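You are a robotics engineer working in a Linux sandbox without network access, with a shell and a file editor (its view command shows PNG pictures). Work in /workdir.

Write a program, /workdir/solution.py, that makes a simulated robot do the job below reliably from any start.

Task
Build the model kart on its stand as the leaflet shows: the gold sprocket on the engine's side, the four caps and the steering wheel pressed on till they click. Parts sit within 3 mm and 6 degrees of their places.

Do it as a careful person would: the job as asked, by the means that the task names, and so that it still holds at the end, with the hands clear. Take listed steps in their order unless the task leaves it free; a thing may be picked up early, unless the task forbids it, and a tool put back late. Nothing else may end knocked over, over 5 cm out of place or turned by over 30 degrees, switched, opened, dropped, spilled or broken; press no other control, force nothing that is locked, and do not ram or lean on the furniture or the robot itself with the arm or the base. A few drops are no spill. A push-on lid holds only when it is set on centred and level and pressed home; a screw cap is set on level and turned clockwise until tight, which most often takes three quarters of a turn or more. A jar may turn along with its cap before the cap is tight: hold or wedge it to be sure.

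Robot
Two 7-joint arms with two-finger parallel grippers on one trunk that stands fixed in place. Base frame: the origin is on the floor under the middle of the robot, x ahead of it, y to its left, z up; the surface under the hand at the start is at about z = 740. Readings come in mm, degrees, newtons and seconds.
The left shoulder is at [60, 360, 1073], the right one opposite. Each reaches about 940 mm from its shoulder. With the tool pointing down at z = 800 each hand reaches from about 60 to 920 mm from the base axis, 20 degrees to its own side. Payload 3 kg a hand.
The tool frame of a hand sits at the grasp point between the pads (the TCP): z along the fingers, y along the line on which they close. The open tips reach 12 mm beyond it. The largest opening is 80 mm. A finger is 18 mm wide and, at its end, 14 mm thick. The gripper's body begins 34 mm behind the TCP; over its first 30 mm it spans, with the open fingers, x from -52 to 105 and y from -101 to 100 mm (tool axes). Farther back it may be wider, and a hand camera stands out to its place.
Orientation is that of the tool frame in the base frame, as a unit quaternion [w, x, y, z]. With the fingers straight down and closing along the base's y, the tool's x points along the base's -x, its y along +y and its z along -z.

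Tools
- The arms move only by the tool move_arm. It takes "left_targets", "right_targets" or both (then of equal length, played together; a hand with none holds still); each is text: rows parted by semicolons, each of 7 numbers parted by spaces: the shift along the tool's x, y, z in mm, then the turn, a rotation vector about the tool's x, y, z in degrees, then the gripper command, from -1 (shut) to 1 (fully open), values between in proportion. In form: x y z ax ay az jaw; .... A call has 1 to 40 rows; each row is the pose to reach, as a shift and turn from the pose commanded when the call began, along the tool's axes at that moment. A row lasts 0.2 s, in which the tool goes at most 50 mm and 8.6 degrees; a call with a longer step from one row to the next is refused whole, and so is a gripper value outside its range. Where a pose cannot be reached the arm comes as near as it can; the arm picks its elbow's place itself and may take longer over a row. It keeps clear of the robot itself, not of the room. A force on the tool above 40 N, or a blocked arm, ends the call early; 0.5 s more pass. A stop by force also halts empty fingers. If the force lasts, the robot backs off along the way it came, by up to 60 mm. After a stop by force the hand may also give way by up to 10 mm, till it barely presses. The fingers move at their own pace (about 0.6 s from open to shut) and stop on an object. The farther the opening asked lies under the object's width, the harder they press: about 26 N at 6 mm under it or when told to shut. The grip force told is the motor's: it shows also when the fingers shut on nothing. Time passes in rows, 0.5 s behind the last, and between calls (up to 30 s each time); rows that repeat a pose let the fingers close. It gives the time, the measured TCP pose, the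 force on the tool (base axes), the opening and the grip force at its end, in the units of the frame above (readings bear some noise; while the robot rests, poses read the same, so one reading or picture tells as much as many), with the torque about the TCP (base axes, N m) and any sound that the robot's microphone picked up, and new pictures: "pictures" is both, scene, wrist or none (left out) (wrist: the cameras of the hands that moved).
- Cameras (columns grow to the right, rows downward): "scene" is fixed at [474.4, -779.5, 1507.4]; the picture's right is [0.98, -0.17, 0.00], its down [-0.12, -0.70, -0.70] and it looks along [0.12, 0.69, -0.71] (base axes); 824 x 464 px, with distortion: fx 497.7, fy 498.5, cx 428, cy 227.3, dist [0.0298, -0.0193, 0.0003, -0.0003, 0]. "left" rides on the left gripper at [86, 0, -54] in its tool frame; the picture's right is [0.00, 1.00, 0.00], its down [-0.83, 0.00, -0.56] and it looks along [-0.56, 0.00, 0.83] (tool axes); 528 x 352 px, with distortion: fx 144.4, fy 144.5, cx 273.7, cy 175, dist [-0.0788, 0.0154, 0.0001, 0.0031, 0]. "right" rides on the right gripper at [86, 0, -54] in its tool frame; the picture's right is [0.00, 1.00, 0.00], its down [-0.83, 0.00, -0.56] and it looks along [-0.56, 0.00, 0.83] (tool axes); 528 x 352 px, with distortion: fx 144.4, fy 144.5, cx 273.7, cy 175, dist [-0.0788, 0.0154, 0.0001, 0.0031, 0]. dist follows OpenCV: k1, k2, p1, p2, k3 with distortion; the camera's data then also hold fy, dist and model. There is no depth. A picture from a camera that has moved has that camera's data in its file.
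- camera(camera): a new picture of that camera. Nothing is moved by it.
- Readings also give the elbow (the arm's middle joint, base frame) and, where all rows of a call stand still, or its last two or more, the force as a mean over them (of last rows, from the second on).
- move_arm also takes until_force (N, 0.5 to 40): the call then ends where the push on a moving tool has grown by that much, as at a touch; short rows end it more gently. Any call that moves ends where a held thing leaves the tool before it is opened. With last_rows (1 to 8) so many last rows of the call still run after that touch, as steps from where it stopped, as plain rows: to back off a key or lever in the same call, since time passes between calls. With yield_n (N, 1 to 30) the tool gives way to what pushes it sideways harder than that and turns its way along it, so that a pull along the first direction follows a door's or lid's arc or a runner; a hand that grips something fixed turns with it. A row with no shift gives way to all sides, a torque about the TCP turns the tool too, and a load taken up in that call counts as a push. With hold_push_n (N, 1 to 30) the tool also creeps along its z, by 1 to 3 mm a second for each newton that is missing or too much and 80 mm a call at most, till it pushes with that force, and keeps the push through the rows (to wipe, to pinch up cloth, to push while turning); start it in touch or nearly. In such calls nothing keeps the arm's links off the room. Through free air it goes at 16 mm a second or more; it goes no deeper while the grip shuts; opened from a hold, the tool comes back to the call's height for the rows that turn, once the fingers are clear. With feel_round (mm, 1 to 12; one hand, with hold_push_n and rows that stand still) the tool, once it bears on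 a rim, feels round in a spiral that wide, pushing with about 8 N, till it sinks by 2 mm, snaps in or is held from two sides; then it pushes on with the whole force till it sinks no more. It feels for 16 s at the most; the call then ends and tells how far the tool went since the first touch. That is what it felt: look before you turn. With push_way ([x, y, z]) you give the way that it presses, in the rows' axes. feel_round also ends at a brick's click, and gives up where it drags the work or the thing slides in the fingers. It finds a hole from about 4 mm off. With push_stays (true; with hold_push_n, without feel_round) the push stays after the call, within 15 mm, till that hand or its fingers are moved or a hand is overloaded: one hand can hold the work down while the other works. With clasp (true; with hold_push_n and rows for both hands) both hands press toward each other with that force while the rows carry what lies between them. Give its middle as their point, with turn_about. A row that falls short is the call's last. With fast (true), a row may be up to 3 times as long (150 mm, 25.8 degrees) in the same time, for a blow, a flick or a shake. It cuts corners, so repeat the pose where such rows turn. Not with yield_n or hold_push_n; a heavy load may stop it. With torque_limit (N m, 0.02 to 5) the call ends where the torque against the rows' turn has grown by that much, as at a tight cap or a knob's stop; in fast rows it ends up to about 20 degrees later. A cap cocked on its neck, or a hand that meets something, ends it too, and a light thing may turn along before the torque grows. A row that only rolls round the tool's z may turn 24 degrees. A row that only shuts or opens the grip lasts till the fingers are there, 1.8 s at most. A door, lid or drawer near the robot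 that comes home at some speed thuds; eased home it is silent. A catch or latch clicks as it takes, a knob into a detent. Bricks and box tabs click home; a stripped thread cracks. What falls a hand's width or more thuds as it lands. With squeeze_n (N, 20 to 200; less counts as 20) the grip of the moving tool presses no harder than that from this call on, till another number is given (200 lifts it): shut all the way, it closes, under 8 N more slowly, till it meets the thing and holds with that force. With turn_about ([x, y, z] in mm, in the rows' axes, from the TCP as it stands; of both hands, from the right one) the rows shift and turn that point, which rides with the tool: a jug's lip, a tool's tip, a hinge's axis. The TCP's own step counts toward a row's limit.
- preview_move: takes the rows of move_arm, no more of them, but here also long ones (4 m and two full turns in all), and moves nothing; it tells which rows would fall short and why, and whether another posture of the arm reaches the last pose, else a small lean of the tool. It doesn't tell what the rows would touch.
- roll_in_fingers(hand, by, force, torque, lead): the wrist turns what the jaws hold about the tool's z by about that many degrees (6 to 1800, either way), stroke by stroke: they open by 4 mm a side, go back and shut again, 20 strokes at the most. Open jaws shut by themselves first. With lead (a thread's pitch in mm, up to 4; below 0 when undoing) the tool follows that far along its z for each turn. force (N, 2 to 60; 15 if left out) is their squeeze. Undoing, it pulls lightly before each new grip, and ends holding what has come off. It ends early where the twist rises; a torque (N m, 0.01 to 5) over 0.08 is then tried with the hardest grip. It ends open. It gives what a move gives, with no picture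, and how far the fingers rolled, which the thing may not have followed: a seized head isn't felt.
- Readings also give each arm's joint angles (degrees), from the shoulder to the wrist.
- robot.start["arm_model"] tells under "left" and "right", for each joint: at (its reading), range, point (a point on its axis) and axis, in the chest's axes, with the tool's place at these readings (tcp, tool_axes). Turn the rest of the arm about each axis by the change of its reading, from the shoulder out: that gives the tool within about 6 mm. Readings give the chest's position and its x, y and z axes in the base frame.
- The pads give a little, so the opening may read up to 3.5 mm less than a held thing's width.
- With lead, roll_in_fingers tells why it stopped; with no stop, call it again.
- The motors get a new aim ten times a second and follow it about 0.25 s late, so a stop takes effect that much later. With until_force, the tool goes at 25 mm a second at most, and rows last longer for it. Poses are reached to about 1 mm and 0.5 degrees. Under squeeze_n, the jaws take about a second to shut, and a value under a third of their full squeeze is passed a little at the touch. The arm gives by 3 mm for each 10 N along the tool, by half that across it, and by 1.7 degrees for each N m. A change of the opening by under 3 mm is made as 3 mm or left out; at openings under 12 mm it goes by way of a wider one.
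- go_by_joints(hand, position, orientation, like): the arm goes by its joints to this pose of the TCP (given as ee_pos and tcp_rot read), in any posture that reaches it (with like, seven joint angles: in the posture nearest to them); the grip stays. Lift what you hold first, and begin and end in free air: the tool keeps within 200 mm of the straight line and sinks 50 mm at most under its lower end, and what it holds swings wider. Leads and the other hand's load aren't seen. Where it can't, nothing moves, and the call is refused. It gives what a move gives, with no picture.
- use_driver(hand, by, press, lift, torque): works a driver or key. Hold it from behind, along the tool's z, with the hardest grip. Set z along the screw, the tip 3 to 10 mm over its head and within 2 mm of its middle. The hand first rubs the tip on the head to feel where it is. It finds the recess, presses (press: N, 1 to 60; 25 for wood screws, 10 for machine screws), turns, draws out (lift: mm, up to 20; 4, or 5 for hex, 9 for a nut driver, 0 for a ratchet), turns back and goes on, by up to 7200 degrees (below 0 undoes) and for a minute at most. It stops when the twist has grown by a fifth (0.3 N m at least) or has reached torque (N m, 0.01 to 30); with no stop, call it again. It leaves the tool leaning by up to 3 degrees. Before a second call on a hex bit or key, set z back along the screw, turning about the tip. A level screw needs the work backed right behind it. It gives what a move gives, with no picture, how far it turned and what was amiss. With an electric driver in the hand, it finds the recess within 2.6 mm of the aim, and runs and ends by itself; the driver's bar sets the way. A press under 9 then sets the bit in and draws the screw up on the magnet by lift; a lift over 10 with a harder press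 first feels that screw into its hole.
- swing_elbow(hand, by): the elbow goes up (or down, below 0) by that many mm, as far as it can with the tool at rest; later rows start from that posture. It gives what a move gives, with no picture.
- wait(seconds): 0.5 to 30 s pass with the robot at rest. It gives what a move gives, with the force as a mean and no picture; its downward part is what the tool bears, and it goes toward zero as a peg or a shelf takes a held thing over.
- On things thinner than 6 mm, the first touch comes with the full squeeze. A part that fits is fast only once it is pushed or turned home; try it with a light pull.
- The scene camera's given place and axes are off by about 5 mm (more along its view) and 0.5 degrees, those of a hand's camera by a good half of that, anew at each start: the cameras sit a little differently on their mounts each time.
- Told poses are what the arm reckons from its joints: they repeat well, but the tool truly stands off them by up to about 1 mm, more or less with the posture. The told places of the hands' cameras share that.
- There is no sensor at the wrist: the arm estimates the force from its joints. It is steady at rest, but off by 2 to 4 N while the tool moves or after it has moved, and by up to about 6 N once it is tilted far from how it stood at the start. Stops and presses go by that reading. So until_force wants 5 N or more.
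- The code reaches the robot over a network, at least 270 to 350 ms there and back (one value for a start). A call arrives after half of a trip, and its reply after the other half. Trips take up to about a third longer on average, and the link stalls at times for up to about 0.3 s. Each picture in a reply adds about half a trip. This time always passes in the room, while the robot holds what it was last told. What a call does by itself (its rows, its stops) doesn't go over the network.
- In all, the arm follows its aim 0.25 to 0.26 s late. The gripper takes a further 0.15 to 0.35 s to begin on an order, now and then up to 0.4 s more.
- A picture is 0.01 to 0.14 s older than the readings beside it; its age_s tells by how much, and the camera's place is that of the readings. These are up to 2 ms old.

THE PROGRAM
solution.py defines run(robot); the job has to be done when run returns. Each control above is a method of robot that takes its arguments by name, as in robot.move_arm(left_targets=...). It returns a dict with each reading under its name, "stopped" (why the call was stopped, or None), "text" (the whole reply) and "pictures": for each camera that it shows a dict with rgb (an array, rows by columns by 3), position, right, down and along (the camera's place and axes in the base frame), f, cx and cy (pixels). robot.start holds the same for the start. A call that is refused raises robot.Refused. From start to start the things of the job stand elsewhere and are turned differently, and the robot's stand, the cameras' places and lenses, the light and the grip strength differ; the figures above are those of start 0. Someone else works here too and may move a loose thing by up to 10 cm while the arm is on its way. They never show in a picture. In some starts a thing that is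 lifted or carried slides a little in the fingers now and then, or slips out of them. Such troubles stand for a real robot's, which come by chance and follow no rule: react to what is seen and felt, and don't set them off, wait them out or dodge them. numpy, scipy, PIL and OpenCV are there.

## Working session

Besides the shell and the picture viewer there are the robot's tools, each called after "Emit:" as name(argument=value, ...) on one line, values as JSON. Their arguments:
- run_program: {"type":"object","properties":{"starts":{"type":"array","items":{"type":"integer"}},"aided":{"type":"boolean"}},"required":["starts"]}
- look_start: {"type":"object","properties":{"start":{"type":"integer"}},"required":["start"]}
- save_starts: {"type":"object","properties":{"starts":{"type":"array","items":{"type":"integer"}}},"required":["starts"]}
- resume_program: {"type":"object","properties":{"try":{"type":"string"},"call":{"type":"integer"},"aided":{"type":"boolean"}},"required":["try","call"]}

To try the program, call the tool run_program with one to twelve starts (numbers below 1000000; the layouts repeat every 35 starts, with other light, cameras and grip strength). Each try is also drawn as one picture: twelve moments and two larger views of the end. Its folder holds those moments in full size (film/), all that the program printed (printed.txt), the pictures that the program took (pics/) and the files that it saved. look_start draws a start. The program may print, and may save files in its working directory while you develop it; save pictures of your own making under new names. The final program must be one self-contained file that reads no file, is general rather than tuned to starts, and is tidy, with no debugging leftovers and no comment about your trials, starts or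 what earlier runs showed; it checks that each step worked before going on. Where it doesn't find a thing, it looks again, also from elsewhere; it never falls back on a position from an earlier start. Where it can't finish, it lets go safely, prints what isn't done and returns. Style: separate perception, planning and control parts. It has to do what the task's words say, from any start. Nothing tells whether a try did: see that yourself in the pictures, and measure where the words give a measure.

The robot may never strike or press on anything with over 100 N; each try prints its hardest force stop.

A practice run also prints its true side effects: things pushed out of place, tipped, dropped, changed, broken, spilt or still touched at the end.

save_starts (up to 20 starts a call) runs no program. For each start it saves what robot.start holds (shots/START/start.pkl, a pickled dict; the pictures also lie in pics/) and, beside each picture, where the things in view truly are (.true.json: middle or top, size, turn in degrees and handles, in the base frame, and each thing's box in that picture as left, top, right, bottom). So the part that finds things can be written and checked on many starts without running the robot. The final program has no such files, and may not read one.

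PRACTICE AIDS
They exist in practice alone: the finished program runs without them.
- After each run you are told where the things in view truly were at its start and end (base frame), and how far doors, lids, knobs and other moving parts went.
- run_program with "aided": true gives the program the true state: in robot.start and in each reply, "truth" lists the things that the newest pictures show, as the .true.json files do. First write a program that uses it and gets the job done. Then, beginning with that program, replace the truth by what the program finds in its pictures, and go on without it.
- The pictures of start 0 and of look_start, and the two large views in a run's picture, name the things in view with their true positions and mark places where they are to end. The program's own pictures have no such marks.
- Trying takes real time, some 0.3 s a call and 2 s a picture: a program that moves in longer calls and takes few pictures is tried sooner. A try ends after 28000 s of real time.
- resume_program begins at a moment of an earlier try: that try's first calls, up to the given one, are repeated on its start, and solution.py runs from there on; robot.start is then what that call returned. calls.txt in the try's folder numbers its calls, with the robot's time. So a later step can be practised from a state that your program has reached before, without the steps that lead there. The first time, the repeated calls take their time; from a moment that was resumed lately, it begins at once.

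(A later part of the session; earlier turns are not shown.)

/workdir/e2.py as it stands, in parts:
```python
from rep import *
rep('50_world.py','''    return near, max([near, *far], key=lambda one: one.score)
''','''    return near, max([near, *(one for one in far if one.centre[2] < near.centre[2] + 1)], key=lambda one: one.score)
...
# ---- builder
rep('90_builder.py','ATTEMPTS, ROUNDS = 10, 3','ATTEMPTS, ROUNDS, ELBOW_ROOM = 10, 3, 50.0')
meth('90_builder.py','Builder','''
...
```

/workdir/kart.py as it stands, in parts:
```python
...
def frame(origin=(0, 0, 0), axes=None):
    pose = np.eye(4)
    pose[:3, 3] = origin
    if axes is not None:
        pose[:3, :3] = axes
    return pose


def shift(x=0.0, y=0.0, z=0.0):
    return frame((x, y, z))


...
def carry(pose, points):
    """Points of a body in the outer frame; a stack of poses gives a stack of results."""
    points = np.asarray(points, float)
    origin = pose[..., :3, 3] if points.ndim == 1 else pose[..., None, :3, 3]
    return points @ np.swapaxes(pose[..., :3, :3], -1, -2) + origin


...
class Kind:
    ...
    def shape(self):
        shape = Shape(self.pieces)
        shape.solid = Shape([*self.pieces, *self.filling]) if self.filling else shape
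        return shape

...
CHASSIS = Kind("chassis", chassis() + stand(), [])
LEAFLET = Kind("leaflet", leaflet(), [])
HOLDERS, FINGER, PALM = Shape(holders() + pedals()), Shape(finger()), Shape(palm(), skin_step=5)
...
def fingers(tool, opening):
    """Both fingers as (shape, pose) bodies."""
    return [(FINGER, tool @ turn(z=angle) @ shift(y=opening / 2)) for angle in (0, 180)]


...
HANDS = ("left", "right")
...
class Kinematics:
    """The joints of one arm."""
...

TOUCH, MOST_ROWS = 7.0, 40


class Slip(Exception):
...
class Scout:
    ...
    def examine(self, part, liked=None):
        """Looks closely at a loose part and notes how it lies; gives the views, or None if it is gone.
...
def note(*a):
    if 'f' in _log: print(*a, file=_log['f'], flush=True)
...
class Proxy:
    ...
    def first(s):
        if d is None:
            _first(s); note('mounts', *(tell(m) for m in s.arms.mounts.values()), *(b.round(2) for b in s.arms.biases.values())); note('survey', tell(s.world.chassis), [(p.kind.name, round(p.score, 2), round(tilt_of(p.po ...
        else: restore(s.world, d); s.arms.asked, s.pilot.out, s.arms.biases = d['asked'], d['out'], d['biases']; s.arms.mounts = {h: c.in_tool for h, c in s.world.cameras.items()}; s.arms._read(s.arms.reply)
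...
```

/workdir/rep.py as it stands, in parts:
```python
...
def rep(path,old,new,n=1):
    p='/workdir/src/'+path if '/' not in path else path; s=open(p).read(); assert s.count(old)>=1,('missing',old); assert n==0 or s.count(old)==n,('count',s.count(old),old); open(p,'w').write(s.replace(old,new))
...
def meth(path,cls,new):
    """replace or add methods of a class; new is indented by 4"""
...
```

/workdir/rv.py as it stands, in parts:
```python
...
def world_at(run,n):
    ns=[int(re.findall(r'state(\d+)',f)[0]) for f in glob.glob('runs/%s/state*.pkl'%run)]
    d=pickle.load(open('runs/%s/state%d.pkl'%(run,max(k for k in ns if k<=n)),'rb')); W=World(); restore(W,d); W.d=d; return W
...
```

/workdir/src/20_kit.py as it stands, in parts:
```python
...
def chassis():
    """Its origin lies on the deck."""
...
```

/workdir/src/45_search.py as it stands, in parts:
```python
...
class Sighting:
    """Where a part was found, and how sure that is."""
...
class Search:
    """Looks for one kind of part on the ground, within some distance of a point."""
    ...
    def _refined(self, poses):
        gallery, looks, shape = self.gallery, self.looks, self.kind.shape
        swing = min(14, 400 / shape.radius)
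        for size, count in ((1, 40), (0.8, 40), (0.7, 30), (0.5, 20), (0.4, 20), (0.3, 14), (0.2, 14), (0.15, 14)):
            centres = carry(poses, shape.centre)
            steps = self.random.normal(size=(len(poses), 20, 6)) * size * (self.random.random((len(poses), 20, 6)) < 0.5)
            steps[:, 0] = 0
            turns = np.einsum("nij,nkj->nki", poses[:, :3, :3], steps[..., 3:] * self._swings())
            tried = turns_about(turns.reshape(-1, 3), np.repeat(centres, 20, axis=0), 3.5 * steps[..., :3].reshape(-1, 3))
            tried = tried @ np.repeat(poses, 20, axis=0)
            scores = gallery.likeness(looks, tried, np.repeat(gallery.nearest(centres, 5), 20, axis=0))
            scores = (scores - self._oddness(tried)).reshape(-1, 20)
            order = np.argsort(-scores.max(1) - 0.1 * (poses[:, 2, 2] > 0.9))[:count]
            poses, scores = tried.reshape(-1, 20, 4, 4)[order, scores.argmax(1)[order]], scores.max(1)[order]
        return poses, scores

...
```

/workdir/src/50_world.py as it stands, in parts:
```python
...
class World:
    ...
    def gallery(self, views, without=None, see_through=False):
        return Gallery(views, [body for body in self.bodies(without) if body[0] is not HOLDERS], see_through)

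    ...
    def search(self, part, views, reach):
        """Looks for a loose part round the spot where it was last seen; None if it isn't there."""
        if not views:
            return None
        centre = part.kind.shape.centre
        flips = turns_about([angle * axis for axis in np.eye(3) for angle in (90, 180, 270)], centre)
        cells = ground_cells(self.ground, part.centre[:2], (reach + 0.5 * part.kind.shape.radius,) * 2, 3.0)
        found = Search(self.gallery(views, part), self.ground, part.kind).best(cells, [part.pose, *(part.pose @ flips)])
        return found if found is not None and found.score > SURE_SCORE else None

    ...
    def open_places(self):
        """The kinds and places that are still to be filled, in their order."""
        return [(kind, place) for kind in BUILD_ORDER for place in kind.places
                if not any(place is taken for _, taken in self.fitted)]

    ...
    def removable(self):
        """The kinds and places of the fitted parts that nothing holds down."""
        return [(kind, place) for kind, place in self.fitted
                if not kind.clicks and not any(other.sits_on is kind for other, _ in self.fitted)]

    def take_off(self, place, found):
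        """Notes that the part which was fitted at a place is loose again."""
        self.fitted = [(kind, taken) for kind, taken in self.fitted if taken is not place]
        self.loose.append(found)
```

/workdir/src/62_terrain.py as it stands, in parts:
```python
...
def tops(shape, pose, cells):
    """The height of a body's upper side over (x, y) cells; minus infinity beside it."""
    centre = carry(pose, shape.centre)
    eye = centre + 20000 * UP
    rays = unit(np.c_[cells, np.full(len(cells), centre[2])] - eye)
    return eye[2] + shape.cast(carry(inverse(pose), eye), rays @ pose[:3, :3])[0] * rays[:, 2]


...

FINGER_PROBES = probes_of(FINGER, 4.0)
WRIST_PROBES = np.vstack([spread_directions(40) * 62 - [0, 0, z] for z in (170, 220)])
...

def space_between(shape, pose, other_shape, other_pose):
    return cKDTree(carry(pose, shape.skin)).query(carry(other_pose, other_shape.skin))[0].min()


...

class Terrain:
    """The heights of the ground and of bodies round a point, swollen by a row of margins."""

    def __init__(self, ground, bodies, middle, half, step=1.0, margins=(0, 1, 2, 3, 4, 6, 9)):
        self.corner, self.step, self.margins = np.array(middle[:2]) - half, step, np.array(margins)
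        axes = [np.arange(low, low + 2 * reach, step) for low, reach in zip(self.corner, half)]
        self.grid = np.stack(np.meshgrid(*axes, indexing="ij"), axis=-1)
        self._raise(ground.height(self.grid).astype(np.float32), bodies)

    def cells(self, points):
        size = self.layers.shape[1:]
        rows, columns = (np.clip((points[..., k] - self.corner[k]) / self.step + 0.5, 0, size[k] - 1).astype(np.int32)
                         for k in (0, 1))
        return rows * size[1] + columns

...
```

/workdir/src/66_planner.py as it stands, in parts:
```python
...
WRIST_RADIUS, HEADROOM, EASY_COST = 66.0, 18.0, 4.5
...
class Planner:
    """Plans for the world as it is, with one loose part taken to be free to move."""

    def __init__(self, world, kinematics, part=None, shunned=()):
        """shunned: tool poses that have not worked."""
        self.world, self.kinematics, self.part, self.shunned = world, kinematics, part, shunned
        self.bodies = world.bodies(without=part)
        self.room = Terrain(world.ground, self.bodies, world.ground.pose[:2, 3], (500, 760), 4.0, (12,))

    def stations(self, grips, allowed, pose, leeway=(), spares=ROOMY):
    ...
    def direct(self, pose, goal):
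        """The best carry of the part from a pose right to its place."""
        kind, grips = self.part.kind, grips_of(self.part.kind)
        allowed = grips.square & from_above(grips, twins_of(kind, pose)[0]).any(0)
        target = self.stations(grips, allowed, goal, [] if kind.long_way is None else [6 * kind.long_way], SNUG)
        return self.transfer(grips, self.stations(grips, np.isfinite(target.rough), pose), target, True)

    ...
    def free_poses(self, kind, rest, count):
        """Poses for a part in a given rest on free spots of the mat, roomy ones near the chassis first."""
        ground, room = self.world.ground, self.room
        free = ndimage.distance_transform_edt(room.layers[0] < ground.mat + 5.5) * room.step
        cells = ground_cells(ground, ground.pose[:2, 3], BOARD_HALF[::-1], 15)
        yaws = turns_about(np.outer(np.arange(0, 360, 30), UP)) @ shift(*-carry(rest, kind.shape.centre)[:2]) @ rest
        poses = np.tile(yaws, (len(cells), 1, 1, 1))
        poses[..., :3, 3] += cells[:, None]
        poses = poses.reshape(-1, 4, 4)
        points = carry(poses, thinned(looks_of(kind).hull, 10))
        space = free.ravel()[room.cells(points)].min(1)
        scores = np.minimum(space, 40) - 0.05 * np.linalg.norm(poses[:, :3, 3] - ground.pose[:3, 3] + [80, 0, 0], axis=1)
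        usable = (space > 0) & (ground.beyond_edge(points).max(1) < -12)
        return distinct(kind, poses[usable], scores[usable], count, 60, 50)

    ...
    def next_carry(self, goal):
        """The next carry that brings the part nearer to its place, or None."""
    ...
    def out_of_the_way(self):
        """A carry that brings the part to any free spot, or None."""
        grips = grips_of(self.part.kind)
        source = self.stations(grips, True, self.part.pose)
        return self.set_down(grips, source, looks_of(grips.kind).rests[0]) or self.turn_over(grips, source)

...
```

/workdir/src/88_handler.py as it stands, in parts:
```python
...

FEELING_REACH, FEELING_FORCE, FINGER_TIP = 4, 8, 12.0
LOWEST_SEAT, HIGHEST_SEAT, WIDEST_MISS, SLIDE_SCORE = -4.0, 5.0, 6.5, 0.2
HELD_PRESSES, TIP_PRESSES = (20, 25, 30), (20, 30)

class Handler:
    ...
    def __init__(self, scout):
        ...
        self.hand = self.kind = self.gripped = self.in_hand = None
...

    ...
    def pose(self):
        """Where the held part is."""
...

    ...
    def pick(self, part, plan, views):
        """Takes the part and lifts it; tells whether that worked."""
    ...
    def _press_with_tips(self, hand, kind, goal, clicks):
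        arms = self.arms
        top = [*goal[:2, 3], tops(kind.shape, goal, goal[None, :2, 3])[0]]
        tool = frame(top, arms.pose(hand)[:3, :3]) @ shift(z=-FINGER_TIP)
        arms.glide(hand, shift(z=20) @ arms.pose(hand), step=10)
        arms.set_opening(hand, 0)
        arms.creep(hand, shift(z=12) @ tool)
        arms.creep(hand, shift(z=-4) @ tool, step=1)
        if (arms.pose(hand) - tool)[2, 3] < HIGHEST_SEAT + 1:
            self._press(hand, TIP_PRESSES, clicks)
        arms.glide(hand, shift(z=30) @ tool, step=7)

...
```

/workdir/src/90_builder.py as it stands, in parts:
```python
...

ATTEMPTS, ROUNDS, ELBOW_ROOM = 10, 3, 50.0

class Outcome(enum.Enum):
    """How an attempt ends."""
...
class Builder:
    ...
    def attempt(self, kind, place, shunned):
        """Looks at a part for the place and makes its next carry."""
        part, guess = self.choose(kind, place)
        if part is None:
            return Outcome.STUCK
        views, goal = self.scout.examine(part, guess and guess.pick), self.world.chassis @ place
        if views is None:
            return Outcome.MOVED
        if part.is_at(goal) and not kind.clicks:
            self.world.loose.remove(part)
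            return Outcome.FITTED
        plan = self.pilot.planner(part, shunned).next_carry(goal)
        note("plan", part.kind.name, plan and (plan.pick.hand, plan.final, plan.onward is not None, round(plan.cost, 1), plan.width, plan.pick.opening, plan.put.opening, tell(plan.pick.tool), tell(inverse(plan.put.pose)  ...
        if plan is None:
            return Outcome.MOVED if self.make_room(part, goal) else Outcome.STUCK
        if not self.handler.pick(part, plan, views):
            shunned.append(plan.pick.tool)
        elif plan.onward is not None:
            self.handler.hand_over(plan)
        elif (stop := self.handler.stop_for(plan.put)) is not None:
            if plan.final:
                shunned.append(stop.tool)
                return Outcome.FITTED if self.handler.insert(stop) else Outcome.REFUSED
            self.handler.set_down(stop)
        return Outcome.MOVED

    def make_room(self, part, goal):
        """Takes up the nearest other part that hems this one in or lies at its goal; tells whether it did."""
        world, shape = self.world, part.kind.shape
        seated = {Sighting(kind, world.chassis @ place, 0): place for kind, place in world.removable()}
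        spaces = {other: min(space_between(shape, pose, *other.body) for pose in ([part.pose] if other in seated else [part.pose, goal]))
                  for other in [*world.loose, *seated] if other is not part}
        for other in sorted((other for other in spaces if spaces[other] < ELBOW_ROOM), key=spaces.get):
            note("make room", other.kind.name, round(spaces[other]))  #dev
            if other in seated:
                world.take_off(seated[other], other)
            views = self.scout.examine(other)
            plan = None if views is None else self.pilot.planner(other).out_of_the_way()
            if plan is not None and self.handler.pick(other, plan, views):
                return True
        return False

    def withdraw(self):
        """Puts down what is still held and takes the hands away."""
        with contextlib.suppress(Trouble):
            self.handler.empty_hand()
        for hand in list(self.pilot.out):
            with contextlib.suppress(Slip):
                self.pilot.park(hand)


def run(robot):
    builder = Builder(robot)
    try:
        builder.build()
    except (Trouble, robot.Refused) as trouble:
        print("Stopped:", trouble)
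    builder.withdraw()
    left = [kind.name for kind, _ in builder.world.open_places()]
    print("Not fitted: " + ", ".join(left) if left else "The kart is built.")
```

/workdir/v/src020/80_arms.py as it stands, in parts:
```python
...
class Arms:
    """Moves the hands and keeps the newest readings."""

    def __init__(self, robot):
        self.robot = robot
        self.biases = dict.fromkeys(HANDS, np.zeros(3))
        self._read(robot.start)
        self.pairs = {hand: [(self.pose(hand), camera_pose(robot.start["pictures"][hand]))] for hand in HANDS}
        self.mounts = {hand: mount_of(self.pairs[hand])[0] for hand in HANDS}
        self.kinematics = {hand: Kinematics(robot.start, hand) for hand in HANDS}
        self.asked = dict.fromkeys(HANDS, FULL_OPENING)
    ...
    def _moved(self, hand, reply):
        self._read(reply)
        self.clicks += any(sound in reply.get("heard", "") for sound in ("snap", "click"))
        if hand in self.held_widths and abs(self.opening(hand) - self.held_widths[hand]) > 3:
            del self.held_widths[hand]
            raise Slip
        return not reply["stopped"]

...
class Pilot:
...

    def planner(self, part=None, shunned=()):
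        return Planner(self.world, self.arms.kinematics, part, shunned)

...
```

```bash
cd /workdir; export OMP_NUM_THREADS=1 OPENBLAS_NUM_THREADS=1; python - <<'EOF'
from rep import *
rep('src/80_arms.py','''        self.clicks += any(sound in reply.get("heard", "") for sound in ("snap", "click"))
''','''        self.clicks += sum(change * reply.get("heard", "").count(sound) for sound, change in SOUNDS.items())
''')
rep('src/80_arms.py','''TOUCH, MOST_ROWS = 7.0, 40
''','''TOUCH, MOST_ROWS = 7.0, 40
SOUNDS = {"snap": 1, "click": 1, "pop": -1}
''')
rep('src/80_arms.py','''    """Moves the hands and keeps the newest readings."""
''','''    """Moves the hands and keeps the newest readings; clicks counts the push fits heard to go home and not to come off."""
''')
rep('src/80_arms.py','''    def planner(self, part=None, shunned=()):
        return Planner(self.world, self.arms.kinematics, part, shunned)''','''    def planner(self, part=None, **options):
        return Planner(self.world, self.arms.kinematics, part, **options)''')
rep('src/90_builder.py','self.pilot.planner(part, shunned)','self.pilot.planner(part, shunned=shunned)')
rep('src/88_handler.py','= (20, 25, 30), (20, 30)','= (20, 25, 30), (30,)')
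rep('src/88_handler.py','FEELING_REACH, FEELING_FORCE, FINGER_TIP = 4, 8, 12.0','FEELING_REACH, FEELING_FORCE = 4, 8')
rep('src/88_handler.py','''        arms = self.arms
        top = [*goal[:2, 3], tops(kind.shape, goal, goal[None, :2, 3])[0]]
        tool = frame(top, arms.pose(hand)[:3, :3]) @ shift(z=-FINGER_TIP)
''','''        arms = self.arms
        tool = tips_on([*goal[:2, 3], tops(kind.shape, goal, goal[None, :2, 3])[0]], arms.pose(hand))
''')
rep('src/62_terrain.py','''class Terrain:''','''def tips_on(point, tool):
    """The tool pose, shifted so that the lowest edge of the shut fingers is at a point."""
    corners = np.vstack([carry(pose, shape.corners) for shape, pose in fingers(tool, 0)])
    return shift(*point - corners[corners[:, 2] < corners[:, 2].min() + 0.6].mean(0)) @ tool


class Terrain:''')
meth('50_world.py','World','''
    def bodies(self, *without):
        """All that is known to be there, but for some loose parts or the parts at some places."""
        fixed = [(CHASSIS.shape, self.chassis), (HOLDERS, self.ground.pose)]
        fixed += [(LEAFLET.shape, self.leaflet)] if self.leaflet is not None else []
        left_out = set(map(id, without))
        return (fixed + [(kind.shape, self.chassis @ place) for kind, place in self.fitted if id(place) not in left_out]
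                + [part.body for part in self.loose if id(part) not in left_out])
''')
rep('src/66_planner.py','''    def __init__(self, world, kinematics, part=None, shunned=()):
        """shunned: tool poses that have not worked."""
        self.world, self.kinematics, self.part, self.shunned = world, kinematics, part, shunned
        self.bodies = world.bodies(without=part)
        self.room = Terrain(world.ground, self.bodies, world.ground.pose[:2, 3], (500, 760), 4.0, (12,))
''','''    def __init__(self, world, kinematics, part=None, shunned=(), bodies=None):
        """shunned: tool poses that have not worked. bodies: what is taken to be in the way, if not all the rest."""
        self.world, self.kinematics, self.part, self.shunned = world, kinematics, part, shunned
        self.bodies = bodies or world.bodies(part)
        self.room = self._room(self.bodies)

    def _room(self, bodies):
        return Terrain(self.world.ground, bodies, self.world.ground.pose[:2, 3], (500, 760), 4.0, (12,))

    @functools.cached_property
    def free_space(self):
        """For each cell of the room, how far it is from things and from the kart as it will be."""
        room = self._room(self.bodies + [(kind.shape, self.world.chassis @ place) for kind, place in self.world.open_places()])
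        return ndimage.distance_transform_edt(room.layers[0] < self.world.ground.mat + 5.5).ravel() * room.step
''')
rep('src/66_planner.py','''        ground, room = self.world.ground, self.room
        free = ndimage.distance_transform_edt(room.layers[0] < ground.mat + 5.5) * room.step
''','''        ground = self.world.ground
''')
rep('src/66_planner.py','space = free.ravel()[room.cells(points)].min(1)','space = self.free_space[self.room.cells(points)].min(1)')
meth('90_builder.py','Builder','''
    def make_room(self, part, goal):
        """Takes up a part that hems this one in or lies at its goal; tells whether it did."""
        world = self.world
        seated = {Sighting(kind, world.chassis @ place, 0): place for kind, place in world.removable()}
        near = neighbours(part, part.pose, [*world.loose, *seated])
        near += [other for other in neighbours(part, goal, world.loose) if other not in near]

        def hopeless(*gone):
            bodies = world.bodies(part, *(seated.get(other, other) for other in gone))
            return self.pilot.planner(part, bodies=bodies).next_carry(goal) is None

        for other in sorted(near, key=hopeless) if near and not hopeless(*near) else ():
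            note("make room", other.kind.name)  #dev
            if other in seated:
                world.take_off(seated[other], other)
            if self.take_up(other):
                return True
        return False

    def make_way(self, part, goal):
        """Takes up a part that would be hemmed in once this one is at its goal; tells whether it did."""
        world, places = self.world, dict(self.world.open_places())
        for other in neighbours(part, goal, world.loose):
            planner = self.pilot.planner(other, bodies=[*world.bodies(part, other), (part.kind.shape, goal)])
            plan = planner.direct(other.pose, world.chassis @ places[other.kind])
            note("make way?", other.kind.name, plan and round(plan.cost, 1))  #dev
            if (plan is None or plan.cost > EASY_COST) and self.take_up(other):
                return True
        return False

    def take_up(self, part):
        """Picks a part up so that it can be laid aside; tells whether that worked."""
        views = self.scout.examine(part)
        plan = None if views is None else self.pilot.planner(part).out_of_the_way()
        return plan is not None and self.handler.pick(part, plan, views)
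''')
rep('src/90_builder.py','''        views, goal = self.scout.examine(part, guess and guess.pick), self.world.chassis @ place
''','''        if self.make_way(part, self.world.chassis @ place):
            return Outcome.MOVED
        views, goal = self.scout.examine(part, guess and guess.pick), self.world.chassis @ place
''')
rep('src/90_builder.py','ATTEMPTS, ROUNDS, ELBOW_ROOM = 10, 3, 50.0','ATTEMPTS, ROUNDS = 12, 3')
rep('src/62_terrain.py','''def space_between(shape, pose, other_shape, other_pose):
    return cKDTree(carry(pose, shape.skin)).query(carry(other_pose, other_shape.skin))[0].min()
''','''def neighbours(part, pose, others):
    """Those of the other parts that are near a part if it is at a pose, the nearest first."""
    skin = cKDTree(carry(pose, part.kind.shape.skin))
    spaces = {other: skin.query(carry(other.pose, other.kind.shape.skin))[0].min() for other in others if other is not part}
    return sorted((other for other in spaces if spaces[other] < ELBOW_ROOM), key=spaces.get)
''')
rep('src/62_terrain.py','FINGER_PROBES = probes_of','ELBOW_ROOM = 50.0\nFINGER_PROBES = probes_of')
rep('src/45_search.py','''        swing = min(14, 400 / shape.radius)
        for size, count''','''        for size, count''')
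rep('src/50_world.py','''        found = Search(self.gallery(views, part), self.ground, part.kind).best''','''        found = Search(self.gallery(views, part), self.ground, part.kind).best''')
EOF
sed -n 115p src/50_world.py; sed -n '/^def front_wheel/,/^def kingpin/p;/^def chassis/,/^def stand/p' src/20_kit.py; grep -E "inspect front wheel" runs/024_start94/log.txt; python lint.py; ./build.sh; cat > t.py <<'EOF'
from rv import *
for run in sorted(glob.glob('runs/024*')+glob.glob('runs/021*')):
    run=run[5:]; W=world_at(run,51); K={h:Kinematics(W.d['start'],h) for h in HANDS}; out=[]; t=time.time()
    for k,place in W.open_places():
        ps=[p for p in W.loose if p.kind is k]
        if ps:
            goal=W.chassis@place; places=dict(W.open_places())
            for o in neighbours(ps[0],goal,W.loose):
                c=Planner(W,K,o,bodies=[*W.bodies(ps[0],o),(k.shape,goal)]).direct(o.pose,W.chassis@places[o.kind]); out.append('%s>%s %s'%(k.name.split()[-1],o.kind.name,c and round(c.cost,1)))
            W.loose.remove(ps[0])
        W.fitted.append((k,place))
    print(run,'%.0fs'%(time.time()-t),out)
EOF
python t.py
```

```text
        fit = Fit(shape, Prior(pose, (1, 1, 0.5, 0.2, 0.2, 2) if flat else (1, 1, 1, 2, 2, 2)), [*views, last], others, (2, 1.5), most=300)
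def front_wheel():
    tyre = [(14.5, 15), (16.3, 17.5), (21, 18), (28, 18), (32.7, 17.3), (34, 15)]
    return [box(GREY, 7, 7, (0, 14)),
            box(STEEL, 3.4, 3.4, (-0.1, 14.1)),
            rod(STEEL, "y", [(7, 2.6), (15, 2.6)], (0, 0, 7), sides=12),
            rod(BLACK, "y", tyre, (0, 0, 7), sides=32),
            rod(STEEL, "y", [(14.3, 11), (34.2, 11)], (0, 0, 7))]


def kingpin_cap():
def chassis():
    """Its origin lies on the deck."""
    pegs = [(-44, 0), (-18, 0), (13, 0), (27, 0), (46, 0), (60, 0), (81, 0), (95, 0),
            (-34, 34), (-34, 48), (-50, -40), (-30, -40)]
    paired = [(-134, 30), (-110, 12), (119, 24), (-33, 70), (27, 70)]
    return [box(BLUE, (-140.8, -127), 39.8, (-3.6, 0)),
            box(BLUE, (-117.7, -102.4), 29.6, (-3.6, 0)),
            box(BLUE, (-94.8, -67.2), 44, (-3.6, 0)),
            box(BLUE, (72.1, 87.9), 48, (-3.6, 0.1)),
            box(BLUE, (111.2, 126.8), 33.8, (-3.6, 0)),
            box(BLUE, (-42.8, -25.2), (26.7, 53.8), (-3.6, 0)),
            box(BLUE, (-57.8, -22.2), (-52.7, -26.7), (-3.6, 0)),
            box(GREY, (-59.7, 107.8), 26.7, (-0.8, 0)),
            *(peg(*place) for place in pegs),
            *mirrored("y", *(peg(*place) for place in paired),
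                      rod(BLUE, "x", [(-130, 1.9), (120, 1.9)], (0, 28.1, -1.8), sides=12),
                      rod(BLUE, "x", [(-33, 2), (27, 2)], (0, 76, -1.8), sides=12),
                      rod(BLUE, "y", [(28, 2), (71, 2)], (-33, 0, -1.8), sides=12),
                      rod(BLUE, "y", [(28, 2), (71, 2)], (27, 0, -1.8), sides=12),
                      box(BLUE, (-38.8, -27.2), (63.2, 77.8), (-3.6, 0)),
                      box(BLUE, (21.2, 32.8), (63.2, 77.8), (-3.6, 0)),
                      box(BLUE, (-95.9, -66.1), (40, 52), (-3, 10)),
                      prism(BLUE, "y", (40, 52), [(-95.9, 10), (-85, 10), (-85, 14.5), (-86.5, 17.2), (-95.9, 17.2)]),
                      prism(BLUE, "y", (40, 52), [(-66.1, 10), (-77, 10), (-77, 14.5), (-75.5, 17.2), (-66.1, 17.2)]),
                      rod(BLUE, "z", [(17, 2), (19.5, 2), (22.3, 1.1)], (-91, 46, 0), sides=12),
                      rod(BLUE, "z", [(17, 2), (19.5, 2), (22.3, 1.1)], (-71, 46, 0), sides=12),
                      box(BLUE, (72.8, 87.2), (41, 55), (-4, 3.9)),
                      box(STEEL, (77, 83), (45, 51), (3.9, 17.4)),
                      rod(STEEL, "z", [(17.4, 2.4), (21.5, 2.4), (25, 1.1)], (80, 48, 0), sides=12))]


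def stand():
inspect front wheel 1 [-0.4 -0.2 0.1 | -4.0 -1.5 0.6] 1.09 True at 757.1 -95.6 777.9 yaw -90 tilt 4 TRUE wheel [-0.1 -1.4  1.1] yaw -90.0 tilt 4
inspect front wheel 1 [0.0 -0.3 0.6 | -4.5 -2.0 0.5] 1.14 True at 633.8 -96.2 777.8 yaw 90 tilt 5 TRUE wheel [ 0.2 -0.8  1.2] yaw 90.0 tilt 4
unused globals []
unused methods [] unused attrs []
unknown attrs ['append', 'values']
lines 2779 long [1402]
021_start36 3s ['wheel>kingpin cap 1.7', 'wheel>side pod 1.1']
021_start41 3s ['axle>side pod 1.3', 'wheel>side pod 1.0', 'bumper>side pod 3.8']
021_start43 3s ['wheel>front wheel 1.6', 'wheel>kingpin cap 1.7', 'wheel>side pod 0.9']
021_start44 5s ['axle>side pod 1.3', 'axle>seat 0.8', 'wheel>kingpin cap 1.7', 'wheel>side pod 1.3', 'bumper>side pod 3.5']
021_start45 3s ['axle>side pod 1.4', 'wheel>side pod 1.1', 'bumper>side pod 3.8']
021_start46 4s ['axle>side pod 1.3', 'wheel>kingpin cap 1.7', 'wheel>side pod 1.0', 'cap>kingpin cap 1.8', 'bumper>side pod 3.8']
021_start47 3s ['axle>side pod 1.3', 'wheel>side pod 1.0', 'bumper>side pod 3.8']
021_start53 1s ['wheel>side pod 1.0']
021_start57 4s ['axle>side pod 1.2', 'axle>seat 0.9', 'wheel>side pod 1.1', 'bumper>side pod 3.8']
024_start78 2s ['wheel>kingpin cap 1.7', 'wheel>side pod 0.9']
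024_start83 2s ['wheel>kingpin cap None', 'wheel>side pod 1.0']
024_start84 4s ['axle>side pod 1.3', 'axle>seat 1.0', 'wheel>kingpin cap 1.7', 'wheel>side pod 1.0', 'bumper>side pod 3.6']
024_start86 4s ['axle>side pod 1.3', 'wheel>kingpin cap 1.7', 'wheel>side pod 1.1', 'bumper>side pod 3.8']
024_start87 2s ['wheel>fuel tank 0.8', 'wheel>side pod 1.0']
024_start89 5s ['axle>seat None', 'axle>side pod 1.3', 'cap>seat None', 'wheel>kingpin cap 1.9', 'wheel>side pod 0.9', 'bumper>side pod 3.8']
024_start90 4s ['axle>side pod 1.3', 'wheel>kingpin cap 1.7', 'wheel>side pod 0.9', 'bumper>side pod 3.7']
024_start93 3s ['axle>side pod 1.5', 'wheel>side pod 1.2', 'bumper>side pod 3.9']
024_start94 4s ['axle>side pod 1.3', 'wheel>kingpin cap None', 'wheel>side pod 1.0', 'bumper>side pod 3.9']
```

```bash
cd /workdir && ls && wc -l src/*.py && python lint.py
```

```text
__pycache__
build.sh
c.sh
ch.pkl
clk.sh
colour_data.py
colour_fit.py
colours.pkl
dev_survey.py
devlib.py
devtail.py
diag.py
dn.py
e1.py
e2.py
ev.sh
exp1.py
fit_ch.py
fit_fing.py
fit_mount.py
fit_parts.py
fitted.txt
hl.py
ih.py
ih1.py
ih2.py
ih3.py
ih4.py
kart.py
kart_old.py
kit_guess.py
lg.sh
lint.py
mfit.py
mkref.py
mosaic.py
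mount.pkl
ortho.py
pics
pl.py
poses.pkl
pt.sh
ptest.py
rep.py
rests.py
resume.txt
runs
rv.py
setfn.py
shots
sl.sh
slides.py
solution.py
src
start0
stats.py
sv.py
t.py
t1.py
t2.py
v
watch.py
   263 src/10_geometry.py
   203 src/20_kit.py
   123 src/25_parts.py
   192 src/30_views.py
   141 src/40_fit.py
   365 src/45_search.py
   177 src/50_world.py
    84 src/60_reach.py
   107 src/62_terrain.py
   155 src/64_grips.py
   255 src/66_planner.py
    67 src/68_sights.py
   172 src/80_arms.py
   106 src/85_scout.py
   246 src/88_handler.py
   145 src/90_builder.py
  2801 total
unused globals []
unused methods [] unused attrs []
unknown attrs ['append', 'values']
lines 2779 long [1402]
```

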